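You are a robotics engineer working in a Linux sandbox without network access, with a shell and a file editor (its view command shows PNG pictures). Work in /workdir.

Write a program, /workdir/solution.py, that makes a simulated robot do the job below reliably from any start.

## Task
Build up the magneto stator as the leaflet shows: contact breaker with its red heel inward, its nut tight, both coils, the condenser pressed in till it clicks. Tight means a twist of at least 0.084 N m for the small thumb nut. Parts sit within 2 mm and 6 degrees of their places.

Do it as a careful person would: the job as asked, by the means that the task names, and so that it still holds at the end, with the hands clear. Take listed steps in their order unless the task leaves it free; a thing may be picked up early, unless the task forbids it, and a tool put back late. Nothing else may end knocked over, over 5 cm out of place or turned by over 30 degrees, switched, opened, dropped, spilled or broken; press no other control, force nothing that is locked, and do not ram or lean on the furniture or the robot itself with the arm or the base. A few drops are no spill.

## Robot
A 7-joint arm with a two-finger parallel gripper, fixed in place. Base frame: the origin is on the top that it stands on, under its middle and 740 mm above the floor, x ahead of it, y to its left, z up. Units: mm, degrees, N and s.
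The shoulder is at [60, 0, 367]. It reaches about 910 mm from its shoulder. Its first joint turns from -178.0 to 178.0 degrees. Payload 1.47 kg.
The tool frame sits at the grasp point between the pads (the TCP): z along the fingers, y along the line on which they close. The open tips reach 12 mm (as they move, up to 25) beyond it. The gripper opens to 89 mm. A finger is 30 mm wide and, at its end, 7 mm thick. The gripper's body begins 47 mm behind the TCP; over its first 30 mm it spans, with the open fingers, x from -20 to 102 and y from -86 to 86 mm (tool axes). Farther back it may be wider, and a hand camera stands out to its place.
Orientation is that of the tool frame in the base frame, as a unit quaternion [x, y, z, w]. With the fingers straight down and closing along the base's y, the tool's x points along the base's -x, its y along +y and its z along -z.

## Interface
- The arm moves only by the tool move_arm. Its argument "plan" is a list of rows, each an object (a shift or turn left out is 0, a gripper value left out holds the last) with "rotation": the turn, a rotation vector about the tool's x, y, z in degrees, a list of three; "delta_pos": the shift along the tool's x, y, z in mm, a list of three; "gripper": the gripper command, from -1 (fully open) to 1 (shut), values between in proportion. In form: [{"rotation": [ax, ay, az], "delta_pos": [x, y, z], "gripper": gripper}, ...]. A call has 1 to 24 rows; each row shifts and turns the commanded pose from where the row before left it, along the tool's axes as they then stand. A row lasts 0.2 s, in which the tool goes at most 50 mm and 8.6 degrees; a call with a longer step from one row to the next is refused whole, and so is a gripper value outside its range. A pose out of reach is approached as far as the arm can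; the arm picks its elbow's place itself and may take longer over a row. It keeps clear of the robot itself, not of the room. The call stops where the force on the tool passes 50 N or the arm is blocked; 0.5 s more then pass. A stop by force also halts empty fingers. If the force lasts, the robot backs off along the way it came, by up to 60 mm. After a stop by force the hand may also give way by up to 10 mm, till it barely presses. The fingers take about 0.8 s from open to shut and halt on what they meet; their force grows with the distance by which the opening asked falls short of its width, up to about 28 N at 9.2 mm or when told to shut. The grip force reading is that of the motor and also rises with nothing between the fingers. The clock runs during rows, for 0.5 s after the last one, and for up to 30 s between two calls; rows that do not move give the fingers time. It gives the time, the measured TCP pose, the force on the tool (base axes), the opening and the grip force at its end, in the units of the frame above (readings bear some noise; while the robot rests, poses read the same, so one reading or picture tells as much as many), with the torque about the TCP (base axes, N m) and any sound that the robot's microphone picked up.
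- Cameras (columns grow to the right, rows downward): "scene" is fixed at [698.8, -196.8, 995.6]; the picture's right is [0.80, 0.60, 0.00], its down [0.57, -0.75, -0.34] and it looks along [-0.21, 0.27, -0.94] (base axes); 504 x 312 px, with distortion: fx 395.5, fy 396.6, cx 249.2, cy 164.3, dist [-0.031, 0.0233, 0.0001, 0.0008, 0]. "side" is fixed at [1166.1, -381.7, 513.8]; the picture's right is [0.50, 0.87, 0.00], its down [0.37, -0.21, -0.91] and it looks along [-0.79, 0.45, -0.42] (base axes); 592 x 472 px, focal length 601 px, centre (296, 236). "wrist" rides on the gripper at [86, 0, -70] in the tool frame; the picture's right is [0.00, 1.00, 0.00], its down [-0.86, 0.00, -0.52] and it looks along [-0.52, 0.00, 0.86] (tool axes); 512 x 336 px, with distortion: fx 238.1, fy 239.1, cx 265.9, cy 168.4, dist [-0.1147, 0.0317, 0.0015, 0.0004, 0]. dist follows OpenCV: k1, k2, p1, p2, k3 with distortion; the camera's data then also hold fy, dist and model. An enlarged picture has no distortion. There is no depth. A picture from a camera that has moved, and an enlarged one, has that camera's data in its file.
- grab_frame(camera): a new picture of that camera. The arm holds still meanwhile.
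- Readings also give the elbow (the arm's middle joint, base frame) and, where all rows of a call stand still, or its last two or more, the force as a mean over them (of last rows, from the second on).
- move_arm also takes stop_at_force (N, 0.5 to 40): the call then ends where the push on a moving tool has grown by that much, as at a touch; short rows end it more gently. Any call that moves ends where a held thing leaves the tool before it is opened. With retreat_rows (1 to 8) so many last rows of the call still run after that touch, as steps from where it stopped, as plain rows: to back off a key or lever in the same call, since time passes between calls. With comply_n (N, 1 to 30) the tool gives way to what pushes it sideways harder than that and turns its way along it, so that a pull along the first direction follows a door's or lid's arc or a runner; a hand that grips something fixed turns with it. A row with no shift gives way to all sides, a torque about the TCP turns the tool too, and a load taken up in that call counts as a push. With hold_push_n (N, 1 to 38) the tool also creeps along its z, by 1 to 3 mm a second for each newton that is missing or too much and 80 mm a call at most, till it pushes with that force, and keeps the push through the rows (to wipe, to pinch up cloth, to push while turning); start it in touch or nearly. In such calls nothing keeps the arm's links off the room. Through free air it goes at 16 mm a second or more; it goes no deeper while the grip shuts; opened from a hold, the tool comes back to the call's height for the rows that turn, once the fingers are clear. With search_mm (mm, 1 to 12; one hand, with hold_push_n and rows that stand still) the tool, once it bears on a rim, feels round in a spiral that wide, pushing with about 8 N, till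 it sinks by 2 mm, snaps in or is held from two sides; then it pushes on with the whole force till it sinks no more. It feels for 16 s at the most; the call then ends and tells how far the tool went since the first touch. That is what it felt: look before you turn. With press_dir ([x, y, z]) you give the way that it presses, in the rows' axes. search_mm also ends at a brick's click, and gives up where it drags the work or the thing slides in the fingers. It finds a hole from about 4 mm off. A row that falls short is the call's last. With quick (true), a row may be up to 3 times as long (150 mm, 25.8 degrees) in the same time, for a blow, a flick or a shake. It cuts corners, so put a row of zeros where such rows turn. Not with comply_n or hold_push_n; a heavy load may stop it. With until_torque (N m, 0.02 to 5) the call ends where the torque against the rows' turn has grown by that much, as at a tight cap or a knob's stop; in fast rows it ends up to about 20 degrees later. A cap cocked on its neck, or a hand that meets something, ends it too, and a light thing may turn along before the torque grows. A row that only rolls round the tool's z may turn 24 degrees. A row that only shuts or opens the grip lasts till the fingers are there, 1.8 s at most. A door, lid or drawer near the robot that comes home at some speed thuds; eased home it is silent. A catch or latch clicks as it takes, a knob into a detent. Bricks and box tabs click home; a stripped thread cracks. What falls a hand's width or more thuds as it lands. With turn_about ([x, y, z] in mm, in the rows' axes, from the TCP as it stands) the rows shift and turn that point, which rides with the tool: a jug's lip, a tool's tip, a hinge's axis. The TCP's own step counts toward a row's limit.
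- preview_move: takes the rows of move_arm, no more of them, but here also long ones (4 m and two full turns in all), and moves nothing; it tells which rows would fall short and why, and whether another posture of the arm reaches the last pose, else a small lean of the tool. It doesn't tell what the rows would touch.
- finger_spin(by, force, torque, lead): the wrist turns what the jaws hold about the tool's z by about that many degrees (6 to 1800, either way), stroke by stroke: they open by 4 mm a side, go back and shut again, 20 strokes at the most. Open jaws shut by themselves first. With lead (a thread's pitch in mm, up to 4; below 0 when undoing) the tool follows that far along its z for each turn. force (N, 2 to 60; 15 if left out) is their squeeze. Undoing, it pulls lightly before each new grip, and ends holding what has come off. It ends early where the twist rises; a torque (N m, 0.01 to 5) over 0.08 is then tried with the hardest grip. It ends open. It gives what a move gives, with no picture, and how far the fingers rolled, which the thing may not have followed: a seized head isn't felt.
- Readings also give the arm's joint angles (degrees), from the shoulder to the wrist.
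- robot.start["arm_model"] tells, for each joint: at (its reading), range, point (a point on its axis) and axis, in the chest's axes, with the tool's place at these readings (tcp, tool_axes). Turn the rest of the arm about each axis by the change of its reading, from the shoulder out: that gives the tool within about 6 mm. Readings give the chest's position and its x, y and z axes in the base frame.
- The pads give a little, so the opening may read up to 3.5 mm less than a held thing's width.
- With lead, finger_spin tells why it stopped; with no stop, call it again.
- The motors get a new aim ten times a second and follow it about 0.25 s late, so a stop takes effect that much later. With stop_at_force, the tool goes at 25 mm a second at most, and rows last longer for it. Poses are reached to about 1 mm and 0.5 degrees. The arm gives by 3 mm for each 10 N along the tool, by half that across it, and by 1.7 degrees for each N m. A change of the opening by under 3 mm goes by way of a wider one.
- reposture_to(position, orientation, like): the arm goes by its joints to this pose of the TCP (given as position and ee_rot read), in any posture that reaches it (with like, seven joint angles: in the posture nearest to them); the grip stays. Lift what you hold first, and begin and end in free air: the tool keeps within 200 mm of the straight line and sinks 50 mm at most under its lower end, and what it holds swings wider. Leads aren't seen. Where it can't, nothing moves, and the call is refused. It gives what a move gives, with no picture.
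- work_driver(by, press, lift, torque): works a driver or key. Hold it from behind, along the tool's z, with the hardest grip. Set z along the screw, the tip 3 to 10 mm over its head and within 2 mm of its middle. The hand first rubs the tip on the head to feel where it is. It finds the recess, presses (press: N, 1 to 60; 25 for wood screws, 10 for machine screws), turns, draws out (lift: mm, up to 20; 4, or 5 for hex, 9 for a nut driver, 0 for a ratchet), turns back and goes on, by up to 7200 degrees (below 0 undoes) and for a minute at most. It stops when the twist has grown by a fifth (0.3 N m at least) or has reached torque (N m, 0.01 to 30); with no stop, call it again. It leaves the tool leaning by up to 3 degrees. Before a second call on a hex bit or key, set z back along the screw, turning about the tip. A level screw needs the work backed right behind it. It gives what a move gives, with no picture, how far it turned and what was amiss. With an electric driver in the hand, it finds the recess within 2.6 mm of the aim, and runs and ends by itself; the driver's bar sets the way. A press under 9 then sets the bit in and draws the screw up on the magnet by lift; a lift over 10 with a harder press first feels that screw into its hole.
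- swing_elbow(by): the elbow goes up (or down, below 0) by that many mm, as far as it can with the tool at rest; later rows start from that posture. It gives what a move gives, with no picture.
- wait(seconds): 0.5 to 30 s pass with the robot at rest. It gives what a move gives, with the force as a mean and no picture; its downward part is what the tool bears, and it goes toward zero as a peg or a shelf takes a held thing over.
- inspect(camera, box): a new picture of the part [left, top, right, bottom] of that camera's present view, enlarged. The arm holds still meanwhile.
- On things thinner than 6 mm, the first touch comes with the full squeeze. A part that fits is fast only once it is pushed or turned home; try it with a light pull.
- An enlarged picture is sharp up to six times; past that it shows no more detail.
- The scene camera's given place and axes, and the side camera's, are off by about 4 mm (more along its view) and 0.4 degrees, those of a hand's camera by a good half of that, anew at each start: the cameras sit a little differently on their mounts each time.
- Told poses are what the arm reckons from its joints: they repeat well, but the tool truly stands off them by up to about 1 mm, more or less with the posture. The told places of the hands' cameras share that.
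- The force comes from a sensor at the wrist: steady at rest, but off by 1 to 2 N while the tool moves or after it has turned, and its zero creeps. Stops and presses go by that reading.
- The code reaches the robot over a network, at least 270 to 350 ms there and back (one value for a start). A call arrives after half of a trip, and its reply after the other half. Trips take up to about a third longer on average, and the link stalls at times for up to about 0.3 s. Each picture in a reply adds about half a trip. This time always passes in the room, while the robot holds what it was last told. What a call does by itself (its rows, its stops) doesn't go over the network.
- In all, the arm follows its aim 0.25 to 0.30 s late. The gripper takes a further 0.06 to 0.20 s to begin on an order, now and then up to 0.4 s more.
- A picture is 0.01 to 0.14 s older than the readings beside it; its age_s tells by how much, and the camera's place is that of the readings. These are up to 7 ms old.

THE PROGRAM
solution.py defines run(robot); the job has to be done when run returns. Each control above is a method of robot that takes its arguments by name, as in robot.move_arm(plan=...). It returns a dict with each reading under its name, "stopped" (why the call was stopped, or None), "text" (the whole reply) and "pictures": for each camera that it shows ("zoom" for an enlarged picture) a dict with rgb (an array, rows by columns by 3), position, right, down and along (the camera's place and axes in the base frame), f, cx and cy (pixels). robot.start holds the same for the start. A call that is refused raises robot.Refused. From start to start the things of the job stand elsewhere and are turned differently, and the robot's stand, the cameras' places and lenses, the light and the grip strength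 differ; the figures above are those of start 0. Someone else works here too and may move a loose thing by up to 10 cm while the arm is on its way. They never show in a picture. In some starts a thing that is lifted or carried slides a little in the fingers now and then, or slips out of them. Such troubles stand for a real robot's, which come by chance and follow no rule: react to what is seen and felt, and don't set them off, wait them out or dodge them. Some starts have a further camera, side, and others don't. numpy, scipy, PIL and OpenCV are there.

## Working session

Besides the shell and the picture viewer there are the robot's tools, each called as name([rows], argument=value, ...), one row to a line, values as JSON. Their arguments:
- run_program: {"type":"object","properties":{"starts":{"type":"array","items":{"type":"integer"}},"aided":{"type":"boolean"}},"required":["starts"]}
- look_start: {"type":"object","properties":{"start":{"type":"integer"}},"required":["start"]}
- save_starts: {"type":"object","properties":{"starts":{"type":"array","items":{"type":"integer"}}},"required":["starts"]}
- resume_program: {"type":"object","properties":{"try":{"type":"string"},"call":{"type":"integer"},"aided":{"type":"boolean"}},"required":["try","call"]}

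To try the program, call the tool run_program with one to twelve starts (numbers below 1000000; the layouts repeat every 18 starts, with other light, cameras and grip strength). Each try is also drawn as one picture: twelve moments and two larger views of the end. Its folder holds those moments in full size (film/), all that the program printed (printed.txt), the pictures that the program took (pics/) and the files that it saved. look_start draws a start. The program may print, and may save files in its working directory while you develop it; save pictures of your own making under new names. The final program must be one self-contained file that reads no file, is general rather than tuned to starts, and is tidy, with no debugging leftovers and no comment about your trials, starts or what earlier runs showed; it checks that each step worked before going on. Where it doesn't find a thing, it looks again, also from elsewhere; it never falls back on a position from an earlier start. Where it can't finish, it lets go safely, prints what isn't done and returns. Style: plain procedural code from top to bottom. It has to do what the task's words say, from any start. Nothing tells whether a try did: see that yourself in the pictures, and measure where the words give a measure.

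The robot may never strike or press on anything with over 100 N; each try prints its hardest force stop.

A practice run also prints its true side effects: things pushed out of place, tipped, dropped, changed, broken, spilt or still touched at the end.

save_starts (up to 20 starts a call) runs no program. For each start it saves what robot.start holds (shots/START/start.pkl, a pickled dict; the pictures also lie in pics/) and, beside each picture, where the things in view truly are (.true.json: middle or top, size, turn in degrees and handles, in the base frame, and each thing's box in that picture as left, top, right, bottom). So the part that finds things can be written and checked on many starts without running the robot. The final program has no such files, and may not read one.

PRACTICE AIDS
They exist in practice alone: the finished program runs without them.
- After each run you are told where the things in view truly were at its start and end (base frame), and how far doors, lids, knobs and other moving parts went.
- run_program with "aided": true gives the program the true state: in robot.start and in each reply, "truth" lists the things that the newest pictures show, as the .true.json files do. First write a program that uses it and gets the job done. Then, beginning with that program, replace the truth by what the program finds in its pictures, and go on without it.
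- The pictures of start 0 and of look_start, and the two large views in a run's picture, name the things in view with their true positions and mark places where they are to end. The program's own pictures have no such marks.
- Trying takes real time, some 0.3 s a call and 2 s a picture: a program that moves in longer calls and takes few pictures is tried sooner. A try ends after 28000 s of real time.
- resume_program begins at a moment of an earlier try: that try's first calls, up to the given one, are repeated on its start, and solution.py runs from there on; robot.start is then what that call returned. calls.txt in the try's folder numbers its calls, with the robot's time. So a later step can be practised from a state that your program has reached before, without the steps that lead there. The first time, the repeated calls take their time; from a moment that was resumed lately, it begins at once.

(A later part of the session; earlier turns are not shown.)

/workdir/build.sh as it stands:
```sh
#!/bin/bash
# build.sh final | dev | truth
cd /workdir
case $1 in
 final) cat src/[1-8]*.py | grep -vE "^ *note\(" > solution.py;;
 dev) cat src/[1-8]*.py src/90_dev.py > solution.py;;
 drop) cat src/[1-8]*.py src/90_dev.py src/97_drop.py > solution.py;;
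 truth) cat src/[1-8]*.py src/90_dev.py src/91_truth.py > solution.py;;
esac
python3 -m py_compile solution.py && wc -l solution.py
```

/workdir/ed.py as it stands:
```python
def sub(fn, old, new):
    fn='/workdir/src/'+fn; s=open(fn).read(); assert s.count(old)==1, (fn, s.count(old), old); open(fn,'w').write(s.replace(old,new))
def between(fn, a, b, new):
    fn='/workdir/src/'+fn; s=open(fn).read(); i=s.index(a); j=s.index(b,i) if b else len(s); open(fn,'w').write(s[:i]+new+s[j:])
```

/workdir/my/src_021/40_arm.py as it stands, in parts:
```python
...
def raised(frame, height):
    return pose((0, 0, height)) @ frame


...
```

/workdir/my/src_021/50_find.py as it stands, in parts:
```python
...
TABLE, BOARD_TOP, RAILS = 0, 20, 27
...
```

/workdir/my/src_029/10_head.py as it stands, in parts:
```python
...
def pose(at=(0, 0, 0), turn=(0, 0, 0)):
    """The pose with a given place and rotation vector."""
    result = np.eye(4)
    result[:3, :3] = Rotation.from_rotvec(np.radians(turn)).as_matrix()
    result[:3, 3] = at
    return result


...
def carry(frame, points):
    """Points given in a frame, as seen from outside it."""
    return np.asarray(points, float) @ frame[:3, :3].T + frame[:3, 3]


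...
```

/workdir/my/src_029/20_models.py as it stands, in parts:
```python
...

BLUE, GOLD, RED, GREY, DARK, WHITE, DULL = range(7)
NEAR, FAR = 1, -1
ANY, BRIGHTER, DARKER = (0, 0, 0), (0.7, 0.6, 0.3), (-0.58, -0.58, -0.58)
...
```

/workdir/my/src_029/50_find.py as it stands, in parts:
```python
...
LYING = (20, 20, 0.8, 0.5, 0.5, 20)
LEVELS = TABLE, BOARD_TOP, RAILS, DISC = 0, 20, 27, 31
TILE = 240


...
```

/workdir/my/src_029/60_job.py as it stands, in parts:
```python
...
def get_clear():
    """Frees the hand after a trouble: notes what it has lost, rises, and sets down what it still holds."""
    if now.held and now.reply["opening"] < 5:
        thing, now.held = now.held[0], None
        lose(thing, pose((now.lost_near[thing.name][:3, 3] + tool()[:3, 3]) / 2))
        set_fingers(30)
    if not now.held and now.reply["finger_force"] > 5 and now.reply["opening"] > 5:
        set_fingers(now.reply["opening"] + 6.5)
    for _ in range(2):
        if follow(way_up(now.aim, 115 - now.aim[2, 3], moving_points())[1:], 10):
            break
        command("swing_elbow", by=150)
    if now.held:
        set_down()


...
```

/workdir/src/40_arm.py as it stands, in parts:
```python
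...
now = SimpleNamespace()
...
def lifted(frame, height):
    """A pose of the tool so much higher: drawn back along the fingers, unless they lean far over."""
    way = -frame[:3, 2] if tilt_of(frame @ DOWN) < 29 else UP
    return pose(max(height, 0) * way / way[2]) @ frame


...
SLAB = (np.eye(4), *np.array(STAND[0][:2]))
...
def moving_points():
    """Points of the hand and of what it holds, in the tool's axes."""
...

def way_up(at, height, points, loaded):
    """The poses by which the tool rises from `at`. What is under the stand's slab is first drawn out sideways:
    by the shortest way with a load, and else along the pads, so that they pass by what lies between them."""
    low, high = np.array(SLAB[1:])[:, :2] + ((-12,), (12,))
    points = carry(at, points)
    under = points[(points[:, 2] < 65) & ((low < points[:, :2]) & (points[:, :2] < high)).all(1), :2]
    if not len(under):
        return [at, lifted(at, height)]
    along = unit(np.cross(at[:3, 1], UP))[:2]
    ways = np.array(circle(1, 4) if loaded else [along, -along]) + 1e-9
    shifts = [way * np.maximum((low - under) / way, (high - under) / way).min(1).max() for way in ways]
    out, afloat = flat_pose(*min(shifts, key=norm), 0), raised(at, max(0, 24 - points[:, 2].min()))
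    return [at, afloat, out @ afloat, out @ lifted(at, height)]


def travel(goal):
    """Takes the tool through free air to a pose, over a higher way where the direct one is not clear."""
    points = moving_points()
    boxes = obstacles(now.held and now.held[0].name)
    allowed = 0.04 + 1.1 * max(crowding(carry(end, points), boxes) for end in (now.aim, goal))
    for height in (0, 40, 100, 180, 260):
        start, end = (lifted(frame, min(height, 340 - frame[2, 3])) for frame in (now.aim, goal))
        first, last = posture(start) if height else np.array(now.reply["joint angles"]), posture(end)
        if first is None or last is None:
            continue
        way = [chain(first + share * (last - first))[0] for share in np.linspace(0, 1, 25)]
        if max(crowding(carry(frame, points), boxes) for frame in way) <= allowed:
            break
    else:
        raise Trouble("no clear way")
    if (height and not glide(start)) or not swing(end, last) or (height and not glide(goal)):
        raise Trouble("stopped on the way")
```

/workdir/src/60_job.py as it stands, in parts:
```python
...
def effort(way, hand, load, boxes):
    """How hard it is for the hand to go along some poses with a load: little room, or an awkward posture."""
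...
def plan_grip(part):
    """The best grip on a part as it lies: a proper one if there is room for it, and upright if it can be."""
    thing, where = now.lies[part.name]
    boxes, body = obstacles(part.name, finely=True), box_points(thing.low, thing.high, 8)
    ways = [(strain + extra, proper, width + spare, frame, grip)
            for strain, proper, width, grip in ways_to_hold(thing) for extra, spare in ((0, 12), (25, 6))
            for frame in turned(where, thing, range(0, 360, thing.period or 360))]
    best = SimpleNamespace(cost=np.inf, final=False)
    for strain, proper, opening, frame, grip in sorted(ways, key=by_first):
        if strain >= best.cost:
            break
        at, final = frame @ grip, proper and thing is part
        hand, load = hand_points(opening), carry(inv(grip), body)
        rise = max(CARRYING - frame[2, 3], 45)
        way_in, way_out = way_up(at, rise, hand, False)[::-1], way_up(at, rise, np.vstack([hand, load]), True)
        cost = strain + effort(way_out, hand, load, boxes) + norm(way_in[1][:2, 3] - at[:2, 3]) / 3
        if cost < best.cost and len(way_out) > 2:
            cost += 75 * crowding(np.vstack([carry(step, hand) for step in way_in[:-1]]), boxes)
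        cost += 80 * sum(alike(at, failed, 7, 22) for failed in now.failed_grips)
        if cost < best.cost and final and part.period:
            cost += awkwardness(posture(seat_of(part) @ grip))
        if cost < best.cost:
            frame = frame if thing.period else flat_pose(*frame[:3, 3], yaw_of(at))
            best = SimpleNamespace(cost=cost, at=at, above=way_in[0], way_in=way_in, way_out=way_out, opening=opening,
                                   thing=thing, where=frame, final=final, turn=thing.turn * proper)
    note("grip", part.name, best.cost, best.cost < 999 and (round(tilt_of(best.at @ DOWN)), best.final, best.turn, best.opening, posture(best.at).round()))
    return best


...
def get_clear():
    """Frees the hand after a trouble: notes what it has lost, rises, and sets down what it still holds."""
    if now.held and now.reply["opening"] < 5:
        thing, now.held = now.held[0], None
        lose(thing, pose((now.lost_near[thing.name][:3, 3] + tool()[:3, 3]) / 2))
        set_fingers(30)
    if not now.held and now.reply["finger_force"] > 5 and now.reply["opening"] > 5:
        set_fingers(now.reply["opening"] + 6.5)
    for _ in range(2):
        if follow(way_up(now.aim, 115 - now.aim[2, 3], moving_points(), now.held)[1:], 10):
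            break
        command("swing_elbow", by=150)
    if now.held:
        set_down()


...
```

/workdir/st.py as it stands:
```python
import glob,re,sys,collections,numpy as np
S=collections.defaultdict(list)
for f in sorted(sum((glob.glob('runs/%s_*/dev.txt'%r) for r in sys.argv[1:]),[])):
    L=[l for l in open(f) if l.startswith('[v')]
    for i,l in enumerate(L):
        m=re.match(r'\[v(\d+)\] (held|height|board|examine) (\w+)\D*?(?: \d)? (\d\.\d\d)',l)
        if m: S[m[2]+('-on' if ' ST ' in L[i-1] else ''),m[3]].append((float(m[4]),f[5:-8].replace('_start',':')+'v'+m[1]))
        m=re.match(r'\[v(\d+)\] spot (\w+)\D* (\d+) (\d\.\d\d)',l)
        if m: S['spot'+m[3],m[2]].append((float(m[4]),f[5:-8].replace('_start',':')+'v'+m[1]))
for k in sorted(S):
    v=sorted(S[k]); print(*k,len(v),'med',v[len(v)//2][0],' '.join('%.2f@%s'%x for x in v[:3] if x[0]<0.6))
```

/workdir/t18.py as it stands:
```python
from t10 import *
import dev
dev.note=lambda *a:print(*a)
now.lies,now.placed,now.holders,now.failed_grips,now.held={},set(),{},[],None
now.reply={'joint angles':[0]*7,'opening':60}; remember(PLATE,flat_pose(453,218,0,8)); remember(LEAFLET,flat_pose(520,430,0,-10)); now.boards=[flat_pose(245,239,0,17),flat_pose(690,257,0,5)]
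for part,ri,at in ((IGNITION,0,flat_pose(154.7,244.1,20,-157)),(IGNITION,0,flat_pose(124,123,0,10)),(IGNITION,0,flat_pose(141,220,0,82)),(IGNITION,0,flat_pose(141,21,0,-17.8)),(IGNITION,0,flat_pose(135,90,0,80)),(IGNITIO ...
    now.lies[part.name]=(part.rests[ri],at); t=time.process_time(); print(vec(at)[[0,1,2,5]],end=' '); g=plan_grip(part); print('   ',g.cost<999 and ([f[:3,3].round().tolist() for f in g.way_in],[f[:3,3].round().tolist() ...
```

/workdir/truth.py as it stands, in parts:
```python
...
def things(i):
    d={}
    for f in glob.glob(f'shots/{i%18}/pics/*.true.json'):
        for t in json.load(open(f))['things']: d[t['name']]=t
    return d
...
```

```bash
cd /workdir; python3 - <<'E'
from ed import sub, between
between('40_arm.py','def way_up(','def travel(','''def way_up(at, height, points, floor=BOARD_TOP):
    """The poses by which the tool rises from `at`.

    What is under the stand's slab is first drawn out sideways, a little higher than `floor`.
    """
    low, high = np.array(SLAB[1:])[:, :2] + ((-12,), (12,))
    points = carry(at, points)
    under = points[(points[:, 2] < 65) & ((low < points[:, :2]) & (points[:, :2] < high)).all(1)]
    if not len(under):
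        return [at, lifted(at, height)]
    least, most = under.min(0), under.max(0)
    out = pose(min((high[0] - least[0], 0, 0), (0, high[1] - least[1], 0), (0, low[1] - most[1], 0), key=norm))
    afloat = raised(at, max(0, floor + 4 - points[:, 2].min()))
    return [at, afloat, out @ afloat, out @ lifted(at, height)]


''')
sub('50_find.py','LEVELS = TABLE, BOARD_TOP, RAILS, DISC = 0, 20, 27, 31\n','')
sub('20_models.py','BLUE, GOLD, RED, GREY, DARK, WHITE, DULL = range(7)\n','LEVELS = TABLE, BOARD_TOP, RAILS, DISC = 0, 20, 27, 31\nBLUE, GOLD, RED, GREY, DARK, WHITE, DULL = range(7)\n')
between('60_job.py','        way_in, way_out =','        cost += 80 * sum(','''        way_in = way_up(at, rise, hand, frame[2, 3] + thing.high[2])[::-1]
        way_out = way_up(at, rise, np.vstack([hand, load]))
        cost = strain + effort(way_out, hand, load, boxes)
        if cost < best.cost and len(way_out) > 2:
            cost = max(cost, strain + effort(way_in[::-1], hand, hand[:1], boxes))
''')
sub('60_job.py','moving_points(), now.held)[1:], 10)','moving_points())[1:], 10)')
E
sed -i 's/now.boards=\[flat_pose(245,239,0,17),flat_pose(690,257,0,5)\]/now.boards=[flat_pose(290,239,0,17),flat_pose(690,257,0,5)]/' t18.py; python3 t18.py 2>&1 | sed 's/\.0\b//g' | cut -c1-230
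```

```text
[ 154.7  244.1   20.  -157. ] grip ignition coil 5.993870320015519 (4, True, 0, 32, array([  74.,   13.,    0.,  165.,   32.,    6., -161.]))
    ([[160, 246, 109], [156, 245, 51]], [[156, 245, 55], [156, 258, 55], [160, 260, 109]]) t 0.1
[124. 123.   0.  10.] grip ignition coil 171.82388078366859 (55, False, 0, np.float64(38), array([  13.,   37.,   15.,  145.,    8.,   52., -169.]))
    ([[179, 124, 105], [179, 124, 50], [149, 124, 50], [149, 124, 27]], [[149, 124, 51], [216, 124, 51], [216, 124, 105]]) t 1.8
[141. 220.   0.  82.] grip ignition coil 71.26597991959972 (28, True, 0, 32, array([ 73.,  24.,   0., 148.,  -7.,  36.,  -2.]))
    ([[148, 295, 109], [143, 254, 53], [143, 232, 53], [143, 232, 31]], [[143, 232, 55], [182, 232, 55], [188, 273, 109]]) t 0.8
[141.   21.    0.  -17.8] grip ignition coil 131.13422203482352 (55, False, 0, np.float64(38), array([ -29.,   36.,   15.,  150.,   -5.,   50., -169.]))
    ([[182, 10, 106], [182, 10, 50], [165, 10, 50], [165, 10, 28]], [[165, 10, 52], [217, 10, 52], [217, 10, 106]]) t 1.5
[135.  90.   0.  80.] grip ignition coil inf False
    False t 1.5
[140.  90.   0.  45.] grip ignition coil 448.91197320188195 (55, False, 0, np.float64(32), array([  27.,   38.,   15.,  141.,  -12.,   58., -169.]))
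    ([[185, 107, 106], [185, 107, 50], [161, 107, 50], [161, 107, 28]], [[161, 107, 52], [205, 107, 52], [205, 107, 106]]) t 1.6
[160.  90.   0.  90.] grip ignition coil inf False
    False t 1.4
[125. 100.   0.  30.] grip thumb nut 391.13033413521026 (58, False, 86, 25, array([  21.,   39.,   15.,  142.,   -3.,   57., -169.]))
    ([[182, 109, 106], [182, 109, 43], [141, 109, 43], [141, 109, 28]], [[141, 109, 52], [182, 109, 52], [182, 109, 106]]) t 1.6
[140.   0.   0.  90.] grip thumb nut 166.71570244493304 (55, False, 0, np.float64(33), array([ -21.,   35.,   15.,  151.,  -15.,   51., -168.]))
    ([[175, -0, 107], [175, -0, 43], [152, -0, 43], [152, -0, 29]], [[152, -0, 53], [175, -0, 53], [175, -0, 107]]) t 1.6
[130.  60.   0.  30.] grip contact breaker 418.26200084928286 (55, False, 0, np.float64(30.5), array([  15.,   36.,   15.,  148.,  -10.,   53., -169.]))
    ([[183, 73, 107], [183, 73, 40], [145, 73, 40], [145, 73, 29]], [[145, 73, 53], [183, 73, 53], [183, 73, 107]]) t 2.3
[ 20. 225.   0.  30.] grip contact breaker 220.56466621937955 (55, False, 0, np.float64(42), array([126.,  45., -15., 122.,   2.,  69., 168.]))
    ([[10, 270, 107], [10, 270, 40], [10, 243, 40], [10, 243, 29]], [[10, 243, 53], [10, 270, 53], [10, 270, 107]]) t 2
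[192. 192.  20. 157.] grip ignition coil 9.187945739836811 (4, True, 0, 32, array([  68.,   12.,    0.,  166.,   69.,    4., -158.]))
    ([[197, 190, 109], [194, 191, 51]], [[197, 190, 109]]) t 0.1
```

```bash
cd /workdir; ./build.sh dev; awk 'length>120' src/[1-8]*.py | grep -v "note(" ; sed -n '/^def plan_grip/,/^def find_grip/p' src/60_job.py
```

```text
1635 solution.py
def plan_grip(part):
    """The best grip on a part as it lies: a proper one if there is room for it, and upright if it can be."""
    thing, where = now.lies[part.name]
    boxes, body = obstacles(part.name, finely=True), box_points(thing.low, thing.high, 8)
    ways = [(strain + extra, proper, width + spare, frame, grip)
            for strain, proper, width, grip in ways_to_hold(thing) for extra, spare in ((0, 12), (25, 6))
            for frame in turned(where, thing, range(0, 360, thing.period or 360))]
    best = SimpleNamespace(cost=np.inf, final=False)
    for strain, proper, opening, frame, grip in sorted(ways, key=by_first):
        if strain >= best.cost:
            break
        at, final = frame @ grip, proper and thing is part
        hand, load = hand_points(opening), carry(inv(grip), body)
        rise = max(CARRYING - frame[2, 3], 45)
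        way_in = way_up(at, rise, hand, frame[2, 3] + thing.high[2])[::-1]
        way_out = way_up(at, rise, np.vstack([hand, load]))
        cost = strain + effort(way_out, hand, load, boxes)
        if cost < best.cost and len(way_out) > 2:
            cost = max(cost, strain + effort(way_in[::-1], hand, hand[:1], boxes))
        cost += 80 * sum(alike(at, failed, 7, 22) for failed in now.failed_grips)
        if cost < best.cost and final and part.period:
            cost += awkwardness(posture(seat_of(part) @ grip))
        if cost < best.cost:
            frame = frame if thing.period else flat_pose(*frame[:3, 3], yaw_of(at))
            best = SimpleNamespace(cost=cost, at=at, above=way_in[0], way_in=way_in, way_out=way_out, opening=opening,
                                   thing=thing, where=frame, final=final, turn=thing.turn * proper)
    note("grip", part.name, best.cost, best.cost < 999 and (round(tilt_of(best.at @ DOWN)), best.final, best.turn, best.opening, posture(best.at).round()))
    return best


def find_grip(part):
```

run_program(starts=[2028,2029,2030,2031,2032,2033,2034,2035,2036,2037,2038,2039])

```text
start 2028: the program ran to its end; ended at 802 s after 367 calls; force stops 0; side effects: none; picture: runs/031_start2028/film.png
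truly, at the start (base frame, mm): stator plate middle [469.0, 100.0, 26.0], turned -107.0 degrees; ignition coil middle [259.0, 339.0, 30.0], turned -85.0 degrees; lighting coil middle [740.0, 257.0, 30.0], turned 133.0 degrees; contact breaker middle [249.0, 232.0, 32.0], turned 12.0 degrees; small thumb nut middle [245.0, 304.0, 31.0], turned 4.0 degrees; condenser middle [634.0, 304.0, 34.0], turned 65.0 degrees; stator leaflet middle [360.0, 492.0, 133.0], turned 0.0 degrees; stator parts board middle [213.0, 262.0, 14.0], turned 4.0 degrees
truly, at the end (base frame, mm): stator plate middle [469.0, 99.0, 26.0], turned -106.0 degrees; ignition coil middle [477.0, 126.0, 42.0], turned 74.0 degrees; lighting coil middle [461.0, 72.0, 42.0], turned -106.0 degrees; contact breaker middle [443.0, 107.0, 36.0], turned -109.0 degrees; small thumb nut middle [437.0, 101.0, 51.0], turned 142.0 degrees; condenser middle [500.0, 90.0, 45.0], turned 147.0 degrees; stator fittings board middle [707.0, 246.0, 10.0], turned -15.0 degrees; stator parts board middle [213.0, 262.0, 14.0], turned 4.0 degrees; stator leaflet middle [360.0, 492.0, 133.0], turned 0.0 degrees

start 2029: the program ran to its end; ended at 630 s after 315 calls; force stops 0; side effects: none; picture: runs/031_start2029/film.png
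truly, at the start (base frame, mm): stator plate middle [474.0, -97.0, 26.0], turned 97.0 degrees; ignition coil middle [205.0, 93.0, 30.0], turned 103.0 degrees; lighting coil middle [648.0, 41.0, 30.0], turned -84.0 degrees; contact breaker middle [277.0, 37.0, 32.0], turned 17.0 degrees; small thumb nut middle [266.0, 108.0, 31.0], turned 9.0 degrees; condenser middle [586.0, 105.0, 34.0], turned -13.0 degrees; stator fittings board middle [669.0, 54.0, 10.0], turned -4.0 degrees; stator parts board middle [237.0, 63.0, 14.0], turned 9.0 degrees
truly, at the end (base frame, mm): stator plate middle [474.0, -97.0, 26.0], turned 97.0 degrees; ignition coil middle [478.0, -124.0, 42.0], turned -83.0 degrees; lighting coil middle [471.0, -69.0, 42.0], turned 97.0 degrees; contact breaker middle [501.0, -94.0, 36.0], turned 95.0 degrees; small thumb nut middle [504.0, -85.0, 51.0], turned -74.0 degrees; condenser middle [442.0, -100.0, 45.0], turned 112.0 degrees; stator fittings board middle [669.0, 54.0, 10.0], turned -4.0 degrees; stator parts board middle [238.0, 63.0, 14.0], turned 9.0 degrees; stator leaflet middle [475.0, 310.0, 133.0], turned -9.0 degrees

start 2030: the program ran to its end; ended at 779 s after 335 calls; force stops 0; side effects: none; picture: runs/031_start2030/film.png
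truly, at the start (base frame, mm): stator plate middle [453.0, 178.0, 26.0], turned -125.0 degrees; ignition coil middle [723.0, 355.0, 30.0], turned 42.0 degrees; lighting coil middle [405.0, 24.0, 30.0], turned 29.0 degrees; contact breaker middle [607.0, 310.0, 32.0], turned -128.0 degrees; small thumb nut middle [657.0, 257.0, 31.0], turned -136.0 degrees; condenser middle [373.0, -10.0, 34.0], turned -146.0 degrees; stator leaflet middle [661.0, -56.0, 133.0], turned -127.0 degrees; stator fittings board middle [348.0, 2.0, 10.0], turned -141.0 degrees
truly, at the end (base frame, mm): stator plate middle [452.0, 177.0, 26.0], turned -125.0 degrees; ignition coil middle [468.0, 200.0, 42.0], turned 56.0 degrees; lighting coil middle [436.0, 154.0, 42.0], turned -125.0 degrees; contact breaker middle [430.0, 193.0, 36.0], turned -126.0 degrees; small thumb nut middle [422.0, 188.0, 51.0], turned 18.0 degrees; condenser middle [479.0, 158.0, 45.0], turned -136.0 degrees; stator fittings board middle [348.0, 2.0, 10.0], turned -141.0 degrees; stator leaflet middle [661.0, -56.0, 133.0], turned -127.0 degrees; stator parts board middle [654.0, 310.0, 14.0], turned -136.0 degrees

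start 2031: the program ran to its end; ended at 573 s after 298 calls; force stops 0; side effects: none; picture: runs/031_start2031/film.png
truly, at the start (base frame, mm): stator plate middle [466.0, 131.0, 26.0], turned 101.0 degrees; ignition coil middle [211.0, 10.0, 30.0], turned 119.0 degrees; lighting coil middle [701.0, 90.0, 30.0], turned 150.0 degrees; contact breaker middle [299.0, 64.0, 32.0], turned 24.0 degrees; small thumb nut middle [279.0, 134.0, 31.0], turned 16.0 degrees; condenser middle [614.0, 40.0, 34.0], turned -166.0 degrees; stator leaflet middle [449.0, 331.0, 133.0], turned -3.0 degrees; stator parts board middle [257.0, 86.0, 14.0], turned 16.0 degrees; stator fittings board middle [678.0, 99.0, 10.0], turned -8.0 degrees
truly, at the end (base frame, mm): stator plate middle [466.0, 131.0, 26.0], turned 100.0 degrees; ignition coil middle [471.0, 104.0, 42.0], turned -80.0 degrees; lighting coil middle [461.0, 159.0, 42.0], turned 100.0 degrees; contact breaker middle [492.0, 136.0, 36.0], turned 98.0 degrees; small thumb nut middle [495.0, 145.0, 51.0], turned -47.0 degrees; condenser middle [433.0, 125.0, 45.0], turned -21.0 degrees; stator leaflet middle [449.0, 331.0, 133.0], turned -3.0 degrees; stator parts board middle [257.0, 86.0, 14.0], turned 16.0 degrees; stator fittings board middle [678.0, 99.0, 10.0], turned -8.0 degrees

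start 2032: the program ran to its end; ended at 674 s after 332 calls; force stops 0; side effects: none; picture: runs/031_start2032/film.png
truly, at the start (base frame, mm): stator plate middle [456.0, -250.0, 26.0], turned 128.0 degrees; ignition coil middle [274.0, -55.0, 30.0], turned 52.0 degrees; lighting coil middle [605.0, -516.0, 30.0], turned 8.0 degrees; contact breaker middle [252.0, -184.0, 32.0], turned -47.0 degrees; small thumb nut middle [311.0, -142.0, 31.0], turned -55.0 degrees; condenser middle [508.0, -447.0, 34.0], turned -112.0 degrees; stator parts board middle [259.0, -137.0, 14.0], turned -55.0 degrees; stator fittings board middle [584.0, -435.0, 10.0], turned -38.0 degrees; stator leaflet middle [665.0, -159.0, 133.0], turned -38.0 degrees
truly, at the end (base frame, mm): stator plate middle [456.0, -250.0, 26.0], turned 128.0 degrees; ignition coil middle [473.0, -272.0, 42.0], turned -52.0 degrees; lighting coil middle [439.0, -228.0, 42.0], turned 128.0 degrees; contact breaker middle [477.0, -233.0, 36.0], turned 126.0 degrees; small thumb nut middle [476.0, -224.0, 51.0], turned -10.0 degrees; condenser middle [430.0, -270.0, 45.0], turned 106.0 degrees; stator leaflet middle [665.0, -159.0, 133.0], turned -38.0 degrees; stator parts board middle [259.0, -137.0, 14.0], turned -55.0 degrees; stator fittings board middle [584.0, -435.0, 10.0], turned -38.0 degrees

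start 2033: the program ran to its end; ended at 846 s after 341 calls; force stops 0; side effects: none; picture: runs/031_start2033/film.png
truly, at the start (base frame, mm): stator plate middle [463.0, 115.0, 26.0], turned 73.0 degrees; ignition coil middle [224.0, 107.0, 30.0], turned 24.0 degrees; lighting coil middle [696.0, 111.0, 30.0], turned 115.0 degrees; contact breaker middle [299.0, 108.0, 32.0], turned 10.0 degrees; small thumb nut middle [298.0, 181.0, 31.0], turned 2.0 degrees; condenser middle [625.0, 228.0, 34.0], turned 141.0 degrees; stator parts board middle [264.0, 140.0, 14.0], turned 2.0 degrees; stator fittings board middle [685.0, 171.0, 10.0], turned -4.0 degrees
truly, at the end (base frame, mm): stator plate middle [463.0, 115.0, 26.0], turned 72.0 degrees; ignition coil middle [455.0, 88.0, 42.0], turned -107.0 degrees; lighting coil middle [471.0, 142.0, 42.0], turned 73.0 degrees; contact breaker middle [488.0, 107.0, 36.0], turned 71.0 degrees; small thumb nut middle [495.0, 113.0, 51.0], turned -44.0 degrees; condenser middle [431.0, 125.0, 45.0], turned -101.0 degrees; stator parts board middle [264.0, 140.0, 14.0], turned 2.0 degrees; stator fittings board middle [685.0, 171.0, 10.0], turned -4.0 degrees; stator leaflet middle [426.0, 422.0, 133.0], turned -6.0 degrees

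start 2034: the program ran to its end; ended at 809 s after 374 calls; force stops 0; side effects: none; picture: runs/031_start2034/film.png
truly, at the start (base frame, mm): stator plate middle [507.0, -23.0, 26.0], turned 74.0 degrees; ignition coil middle [183.0, 130.0, 30.0], turned 158.0 degrees; lighting coil middle [748.0, 148.0, 30.0], turned 160.0 degrees; contact breaker middle [296.0, 50.0, 32.0], turned 9.0 degrees; small thumb nut middle [295.0, 123.0, 31.0], turned 1.0 degrees; condenser middle [646.0, 71.0, 34.0], turned 173.0 degrees; stator leaflet middle [435.0, 336.0, 133.0], turned 2.0 degrees; stator parts board middle [261.0, 82.0, 14.0], turned 2.0 degrees; stator fittings board middle [719.0, 107.0, 10.0], turned -13.0 degrees
truly, at the end (base frame, mm): stator plate middle [508.0, -24.0, 26.0], turned 73.0 degrees; ignition coil middle [500.0, -51.0, 42.0], turned -107.0 degrees; lighting coil middle [516.0, 3.0, 42.0], turned 73.0 degrees; contact breaker middle [533.0, -31.0, 36.0], turned 73.0 degrees; small thumb nut middle [540.0, -25.0, 51.0], turned -72.0 degrees; condenser middle [476.0, -14.0, 45.0], turned 139.0 degrees; stator fittings board middle [719.0, 107.0, 10.0], turned -13.0 degrees; stator parts board middle [261.0, 82.0, 14.0], turned 2.0 degrees; stator leaflet middle [435.0, 336.0, 133.0], turned 2.0 degrees

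start 2035: the program ran to its end; ended at 766 s after 355 calls; force stops 0; side effects: none; picture: runs/031_start2035/film.png
truly, at the start (base frame, mm): stator plate middle [453.0, 218.0, 26.0], turned 8.0 degrees; ignition coil middle [193.0, 194.0, 30.0], turned 67.0 degrees; lighting coil middle [709.0, 238.0, 30.0], turned 12.0 degrees; contact breaker middle [287.0, 218.0, 32.0], turned 25.0 degrees; small thumb nut middle [267.0, 287.0, 31.0], turned 17.0 degrees; condenser middle [692.0, 321.0, 34.0], turned -23.0 degrees; stator parts board middle [245.0, 239.0, 14.0], turned 17.0 degrees; stator fittings board middle [690.0, 257.0, 10.0], turned 5.0 degrees
truly, at the end (base frame, mm): stator plate middle [438.0, 279.0, 26.0], turned 10.0 degrees; ignition coil middle [410.0, 274.0, 42.0], turned -170.0 degrees; lighting coil middle [466.0, 284.0, 42.0], turned 10.0 degrees; contact breaker middle [442.0, 253.0, 36.0], turned 9.0 degrees; small thumb nut middle [451.0, 250.0, 51.0], turned 151.0 degrees; condenser middle [432.0, 312.0, 45.0], turned -27.0 degrees; stator leaflet middle [533.0, 512.0, 133.0], turned -10.0 degrees; stator parts board middle [245.0, 239.0, 14.0], turned 17.0 degrees; stator fittings board middle [690.0, 257.0, 10.0], turned 5.0 degrees

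start 2036: the program ran to its end; ended at 837 s after 378 calls; force stops 0; side effects: none; picture: runs/031_start2036/film.png
truly, at the start (base frame, mm): stator plate middle [452.0, 175.0, 26.0], turned 112.0 degrees; ignition coil middle [153.0, 247.0, 30.0], turned 113.0 degrees; lighting coil middle [711.0, 306.0, 30.0], turned -3.0 degrees; contact breaker middle [242.0, 213.0, 32.0], turned 2.0 degrees; small thumb nut middle [250.0, 286.0, 31.0], turned -6.0 degrees; condenser middle [671.0, 225.0, 34.0], turned 1.0 degrees; stator parts board middle [211.0, 249.0, 14.0], turned -6.0 degrees
truly, at the end (base frame, mm): stator plate middle [419.0, 92.0, 26.0], turned 112.0 degrees; ignition coil middle [430.0, 66.0, 42.0], turned -68.0 degrees; lighting coil middle [409.0, 118.0, 42.0], turned 112.0 degrees; contact breaker middle [444.0, 102.0, 36.0], turned 109.0 degrees; small thumb nut middle [445.0, 111.0, 51.0], turned 104.0 degrees; condenser middle [389.0, 79.0, 45.0], turned 169.0 degrees; stator parts board middle [211.0, 249.0, 14.0], turned -6.0 degrees; stator fittings board middle [675.0, 260.0, 10.0], turned -3.0 degrees; stator leaflet middle [505.0, 516.0, 133.0], turned -9.0 degrees

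start 2037: the program ran to its end; ended at 543 s after 285 calls; force stops 0; side effects: none; picture: runs/031_start2037/film.png
truly, at the start (base frame, mm): stator plate middle [510.0, 131.0, 26.0], turned 58.0 degrees; ignition coil middle [215.0, 234.0, 30.0], turned -36.0 degrees; lighting coil middle [785.0, 259.0, 30.0], turned 80.0 degrees; contact breaker middle [303.0, 150.0, 32.0], turned -6.0 degrees; small thumb nut middle [321.0, 220.0, 31.0], turned -14.0 degrees; condenser middle [732.0, 156.0, 34.0], turned -19.0 degrees
truly, at the end (base frame, mm): stator plate middle [510.0, 130.0, 26.0], turned 58.0 degrees; ignition coil middle [495.0, 107.0, 42.0], turned -122.0 degrees; lighting coil middle [525.0, 154.0, 42.0], turned 58.0 degrees; contact breaker middle [533.0, 116.0, 36.0], turned 57.0 degrees; small thumb nut middle [541.0, 121.0, 51.0], turned 154.0 degrees; condenser middle [482.0, 148.0, 45.0], turned 39.0 degrees; stator fittings board middle [751.0, 198.0, 10.0], turned -10.0 degrees; stator parts board middle [277.0, 190.0, 14.0], turned -14.0 degrees; stator leaflet middle [400.0, 437.0, 133.0], turned 2.0 degrees

start 2038: the program ran to its end; ended at 792 s after 353 calls; force stops 0; side effects: none; picture: runs/031_start2038/film.png
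truly, at the start (base frame, mm): stator plate middle [517.0, 103.0, 26.0], turned -76.0 degrees; ignition coil middle [269.0, 116.0, 30.0], turned 148.0 degrees; lighting coil middle [722.0, 91.0, 30.0], turned -5.0 degrees; contact breaker middle [297.0, 44.0, 32.0], turned -13.0 degrees; small thumb nut middle [323.0, 112.0, 31.0], turned -21.0 degrees; condenser middle [628.0, 17.0, 34.0], turned 131.0 degrees; stator parts board middle [276.0, 86.0, 14.0], turned -20.0 degrees
truly, at the end (base frame, mm): stator plate middle [517.0, 102.0, 26.0], turned -75.0 degrees; ignition coil middle [509.0, 129.0, 42.0], turned 105.0 degrees; lighting coil middle [524.0, 75.0, 42.0], turned -75.0 degrees; contact breaker middle [491.0, 95.0, 36.0], turned -77.0 degrees; small thumb nut middle [489.0, 86.0, 51.0], turned -45.0 degrees; condenser middle [549.0, 110.0, 45.0], turned -74.0 degrees; stator fittings board middle [708.0, 89.0, 10.0], turned 3.0 degrees; stator leaflet middle [431.0, 327.0, 133.0], turned 0.0 degrees; stator parts board middle [276.0, 86.0, 14.0], turned -20.0 degrees

start 2039: the program ran to its end; ended at 784 s after 329 calls; force stops 0; side effects: none; picture: runs/031_start2039/film.png
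truly, at the start (base frame, mm): stator plate middle [510.0, 107.0, 26.0], turned 12.0 degrees; ignition coil middle [250.0, 197.0, 30.0], turned -169.0 degrees; lighting coil middle [772.0, 112.0, 30.0], turned 53.0 degrees; contact breaker middle [320.0, 135.0, 32.0], turned 15.0 degrees; small thumb nut middle [311.0, 207.0, 31.0], turned 7.0 degrees; condenser middle [703.0, 209.0, 34.0], turned -18.0 degrees; stator parts board middle [281.0, 163.0, 14.0], turned 8.0 degrees
truly, at the end (base frame, mm): stator plate middle [510.0, 106.0, 26.0], turned 12.0 degrees; ignition coil middle [483.0, 100.0, 42.0], turned -168.0 degrees; lighting coil middle [538.0, 112.0, 42.0], turned 12.0 degrees; contact breaker middle [516.0, 80.0, 36.0], turned 10.0 degrees; small thumb nut middle [525.0, 78.0, 51.0], turned -52.0 degrees; condenser middle [503.0, 138.0, 45.0], turned 54.0 degrees; stator fittings board middle [710.0, 146.0, 10.0], turned -5.0 degrees; stator leaflet middle [645.0, 384.0, 133.0], turned 8.0 degrees; stator parts board middle [281.0, 163.0, 14.0], turned 8.0 degrees
```

```bash
cd /workdir; cp -r src my/src_031; for d in runs/03[01]_*; do [ -f $d/dev.txt ] && echo "$(basename $d) $(grep -oE '\] tight [0-9.]+ [0-9]+' $d/dev.txt | cut -c3-) $(grep -oE 'heard: [a-z, ]+' $d/dev.txt | sort | uniq -c | tr -s ' ' | tr '\n' ' ') | $(grep -oE 'TROUBLE.*' $d/dev.txt | cut -c13-60 | tr '\n' ';')"; done; python3 st.py 031 | tail -40
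```

```text
030_start2017 tight 0.11 16  1 heard: snap  | fingers have missed the lighting coil;
030_start2018 tight 0.13 16  1 heard: snap  | thing is in the way of gripping the ignition coi;thing is in the way of gripping the ignition coi;thing is in the way of gripping the ignition coi;thing is in the way of gripping the ignition coi;
030_start2019 tight 0.15 7  1 heard: snap  | thumb nut has slipped out of the fingers;thumb nut has slipped out of the fingers;
030_start2020 tight 0.14 16  1 heard: snap  | 
030_start2021 tight 0.12 16  1 heard: snap  | condenser has slipped out of the fingers;lighting coil has slipped out of the fingers;
030_start2022 tight 0.15 9  1 heard: snap  | 
030_start2023 tight 0.15 14  1 heard: snap  | plate has moved;condenser has slipped out of the fingers;
030_start2024 tight 0.15 10  1 heard: snap  | thumb nut sits badly in the fingers;thumb nut has slipped out of the fingers;
030_start2025 tight 0.12 16  1 heard: snap  | 
030_start2026 tight 0.12 16  1 heard: snap  | 
030_start2027 tight 0.13 16  1 heard: snap  | 
031_start2028 tight 0.13 16  1 heard: snap  | condenser has slipped out of the fingers;
031_start2029 tight 0.15 8  1 heard: snap  | 
031_start2030 tight 0.13 16  1 heard: snap  | 
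031_start2031 tight 0.15 7  1 heard: snap  | 
031_start2032 tight 0.15 11  1 heard: snap  | 
031_start2033 tight 0.12 16  1 heard: snap  | 
031_start2034 tight 0.13 16  1 heard: snap  | condenser has slipped out of the fingers;
031_start2035 tight 0.12 16  1 heard: snap  | plate has moved;
031_start2036 tight 0.13 16  1 heard: snap  | plate has moved;ignition coil is not in the fingers;
031_start2037 tight 0.15 7  1 heard: snap  | 
031_start2038 tight 0.13 16  1 heard: snap  | 
031_start2039 tight 0.14 16  1 heard: snap  | 
board condenser 15 med 0.71 0.51@031:2035v5 0.54@031:2034v5 0.54@031:2034v8
board contact 12 med 0.79 
board ignition 14 med 0.75 0.34@031:2028v5 0.43@031:2028v7
board lighting 13 med 0.73 0.32@031:2035v5 0.59@031:2036v5
board thumb 12 med 0.73 0.57@031:2028v5
examine condenser 3 med 0.8 
examine ignition 2 med 0.89 
height condenser 12 med 0.82 
height contact 12 med 0.79 
height ignition 12 med 0.73 
height lighting 12 med 0.74 0.59@031:2033v66
height thumb 49 med 0.8 
held condenser 52 med 0.7 
held contact 48 med 0.8 
held ignition 49 med 0.79 0.52@031:2030v47 0.59@031:2034v68 0.59@031:2034v70
held lighting 48 med 0.86 0.54@031:2032v72 0.59@031:2037v58
held thumb 48 med 0.7 
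held-on contact 12 med 0.7 
held-on ignition 12 med 0.69 0.57@031:2032v64 0.58@031:2029v62
held-on lighting 12 med 0.76 
held-on thumb 12 med 0.73 
spot10 stator 2 med 0.86 
spot120 stator 5 med 0.77 0.23@031:2036v65 0.38@031:2029v55
spot22 ignition 7 med 0.79 0.17@031:2029v22 0.48@031:2038v9
spot22 lighting 6 med 0.77 
spot22 thumb 17 med 0.78 0.47@031:2032v11
spot25 condenser 15 med 0.76 0.18@031:2038v36
spot25 contact 17 med 0.87 
spot25 ignition 15 med 0.77 0.21@031:2029v48
spot25 lighting 13 med 0.74 
spot25 stator 12 med 0.82 
spot25 thumb 16 med 0.69 0.51@031:2032v26 0.53@031:2034v26 0.55@031:2032v24
spot3 condenser 14 med 0.86 
spot3 contact 17 med 0.91 
spot3 ignition 14 med 0.78 
spot3 lighting 13 med 0.76 
spot3 stator 60 med 0.76 0.43@031:2029v72 0.49@031:2035v64 0.51@031:2035v75
spot3 thumb 16 med 0.81 
spot6 stator 120 med 0.79 0.49@031:2029v74 0.50@031:2035v66 0.51@031:2029v70
```

```bash
cd /workdir; cat truth.py; cat t10.py | head -30; cat t11.py; ls shots | tr '\n' ' '
```

```text
import pickle,glob,json
LEAF={0:(435,336,2),1:(533,512,-10),2:(505,516,-9),3:(400,437,2),4:(431,327,0),5:(645,384,8),6:(531,307,10),7:(502,330,-88),8:(72,595,49),9:(456,359,3),10:(398,427,2),11:(452,427,-6),12:(360,493,0),13:(475,310,-9),14:(661,-56,-127),15:(449,331,-3),16:(665,-159,-38),17:(426,422,-6)}
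def things(i):
    d={}
    for f in glob.glob(f'shots/{i%18}/pics/*.true.json'):
        for t in json.load(open(f))['things']: d[t['name']]=t
    return d
def log(i): return pickle.load(open(glob.glob(f'runs/00[67]_start{i}/log.pkl')[0],'rb'))
from dev import *
s=pickle.load(open('shots/0/start.pkl','rb')); now.arm=s['arm_model']; now.chest=pose(s['chest position']); now.shoulder=carry(now.chest,now.arm['point'][0])
if __name__=='__main__':
  for a,b in (([64.5,46.5,0,150,56.6,-47,21.6],[32,51.8,0,91.7,-56.8,50.5,130]),([13.5,57.2,0,81.8,-25,26,-126],[9.2,65.4,0,60.2,17,68.5,43.5])):
    a,b=np.array(a),np.array(b); P=np.array([chain(a+s*(b-a))[0][:3,3] for s in np.linspace(0,1,11)]); print(P.round().T)
from t10 import *
import dev
dev.note=lambda *a:print(*a)
def setup(plate,boards,leaf):
    now.lies,now.placed,now.holders,now.failed_grips,now.held={},set(),{},[],None
    now.reply={'joint angles':[0]*7,'opening':60}; remember(PLATE,flat_pose(*plate)); remember(LEAFLET,flat_pose(*leaf)); now.boards=[flat_pose(*b) for b in boards]
class Stop(Exception): pass
def stop(*a): raise Stop
dev.set_fingers=stop
for name,args,part,ri,at in (('s4',((517,103,0,-75),[(708,90,0,3),(276,87,0,-20)],(431,250,0,0)),CONDENSER,1,(588.5,42.7,0,-176)),('s15',((466,131,0,101),[(257,86,0,16),(678,99,0,-8)],(449,250,0,-3)),NUT,1,(424.6,199.8,0,-8.7)),('s1',((453,218,0,8),[(245,239,0,17),(690,257,0,5)],(520,430,0,-10)),BREAKER,2,(381.2,197.8,0,-7.8))):
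    setup(*args); now.lies[part.name]=(part.rests[ri],flat_pose(*at)); t=time.process_time(); g=plan_grip(part); print('  t',time.process_time()-t); t=time.process_time()
    try: drag_clear(part)
    except Stop: pass
    print('  t',time.process_time()-t)
0 1 10 11 12 13 14 15 16 17 2 3 4 5 6 7 8 9 
```

```bash
cd /workdir; python3 - <<'E'
from t10 import *
import re
# layouts from the truths
L={}
for i in range(18):
    d=things(i); L[i]={k:(v['centre'],v['yaw']) for k,v in d.items()}
    print(i,' | '.join('%s %d,%d,%d'%(k.split()[-2][:4] if ' ' in k else k[:4],c[0],c[1],y) for k,(c,y) in sorted(L[i].items())), LEAF[i])
E
grep -h "\] leaflet" runs/031_start20{28,29,30,31,32}/dev.txt | head -6; grep -h "\] BOARD" runs/031_start2029/dev.txt | head
```

```text
0 cond 646,71,173 | cont 296,50,9 | igni 183,130,158 | ligh 748,148,160 | thum 295,123,1 | part 261,82,2 | stat 507,-23,74 (435, 336, 2)
1 cond 692,321,-23 | cont 287,218,25 | igni 192,194,67 | ligh 709,238,12 | thum 267,287,17 | fitt 690,257,5 | stat 533,512,-10 | part 245,239,17 | stat 453,218,8 (533, 512, -10)
2 cond 671,225,1 | cont 242,213,2 | igni 153,247,113 | ligh 711,306,-3 | thum 250,285,-6 | stat 505,516,-9 | part 211,249,-6 | stat 452,175,112 (505, 516, -9)
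3 cond 732,156,-19 | cont 303,150,-6 | igni 215,234,-36 | ligh 785,259,80 | thum 321,220,-14 | stat 510,131,58 (400, 437, 2)
4 cond 628,18,131 | cont 297,44,-12 | igni 269,117,148 | ligh 722,91,-5 | thum 322,112,-20 | stat 517,103,-76 (431, 327, 0)
5 cond 703,209,-18 | cont 320,135,15 | igni 250,197,-169 | ligh 772,112,53 | thum 311,207,7 | fitt 710,146,-5 | part 281,163,8 | stat 510,107,12 (645, 384, 8)
6 cond 638,-20,80 | cont 322,13,-4 | igni 272,79,17 | ligh 688,115,-107 | thum 338,84,-12 | stat 531,307,10 | stat 516,74,-169 (531, 307, 10)
7 cond 236,136,-78 | cont 190,644,-110 | igni 254,711,-37 | ligh 295,159,176 | thum 254,609,-118 | fitt 248,205,-104 | stat 502,330,-88 | stat 192,439,-93 (502, 330, -88)
8 cond 423,677,117 | cont 141,280,49 | igni 13,267,8 | ligh 444,590,171 | thum 94,335,41 | fitt 380,599,46 | stat 72,595,49 | part 94,282,41 | stat 212,444,30 (72, 595, 49)
9 cond 669,164,10 | cont 312,86,4 | igni 235,140,-55 | ligh 786,61,-86 | thum 317,158,-4 | stat 508,132,-170 (456, 359, 3)
10 cond 765,169,37 | cont 288,170,0 | igni 211,280,80 | ligh 666,173,-83 | thum 299,242,-8 | stat 463,107,-16 (398, 427, 2)
11 cond 683,156,-116 | cont 289,147,-1 | igni 217,240,-177 | ligh 724,247,97 | thum 301,218,-9 | stat 452,427,-6 | part 260,184,-9 | stat 517,153,-6 (452, 427, -6)
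12 cond 633,304,65 | cont 249,232,12 | igni 259,340,-85 | ligh 740,258,133 | thum 245,305,4 | fitt 707,247,-15 | part 212,262,4 | stat 469,100,-107 (360, 493, 0)
13 cond 586,105,-13 | cont 277,37,17 | igni 205,93,103 | ligh 648,41,-84 | thum 266,108,9 | fitt 669,54,-4 | stat 475,310,-9 | part 237,63,9 | stat 474,-97,97 (475, 310, -9)
14 cond 373,-10,-146 | cont 607,310,-128 | igni 723,355,42 | ligh 405,24,29 | thum 657,257,-136 | fitt 348,2,-141 | stat 661,-56,-127 | stat 453,178,-125 (661, -56, -127)
15 cond 614,40,-166 | cont 299,64,24 | igni 211,10,119 | ligh 701,90,150 | thum 279,134,16 | fitt 678,99,-8 | stat 449,331,-3 | part 257,86,16 | stat 466,131,101 (449, 331, -3)
16 cond 508,-447,-112 | cont 252,-184,-47 | igni 274,-55,52 | ligh 605,-516,8 | thum 311,-142,-55 | fitt 584,-435,-38 | stat 665,-159,-38 | part 259,-137,-55 | stat 456,-250,128 (665, -159, -38)
17 cond 625,228,141 | cont 299,108,10 | igni 224,107,24 | ligh 696,111,115 | thum 298,181,2 | stat 426,422,-6 | part 264,140,2 | stat 463,115,73 (426, 422, -6)
[v3] leaflet 0.61 [641.55 365.99   0.15   0.     0.   165.27]
[v3] leaflet 0.55 [344.27 186.89   0.15   0.     0.     0.27]
[v6] leaflet 0.58 [ 628.2  -364.39    0.15    0.      0.      0.27]
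[v6] leaflet 0.57 [498.78 -98.28   0.15   0.     0.     0.27]
[v8] leaflet 0.96 [360.34 405.45   0.15   0.     0.     0.27]
[v3] leaflet 0.98 [451.18 218.47   0.98   0.     0.    -8.55]
[v5] BOARD 0.85 [228.97  66.5    0.     0.     0.     8.95]
[v5] BOARD 0.98 [661.84  55.96   0.    -0.     0.   175.61]
```

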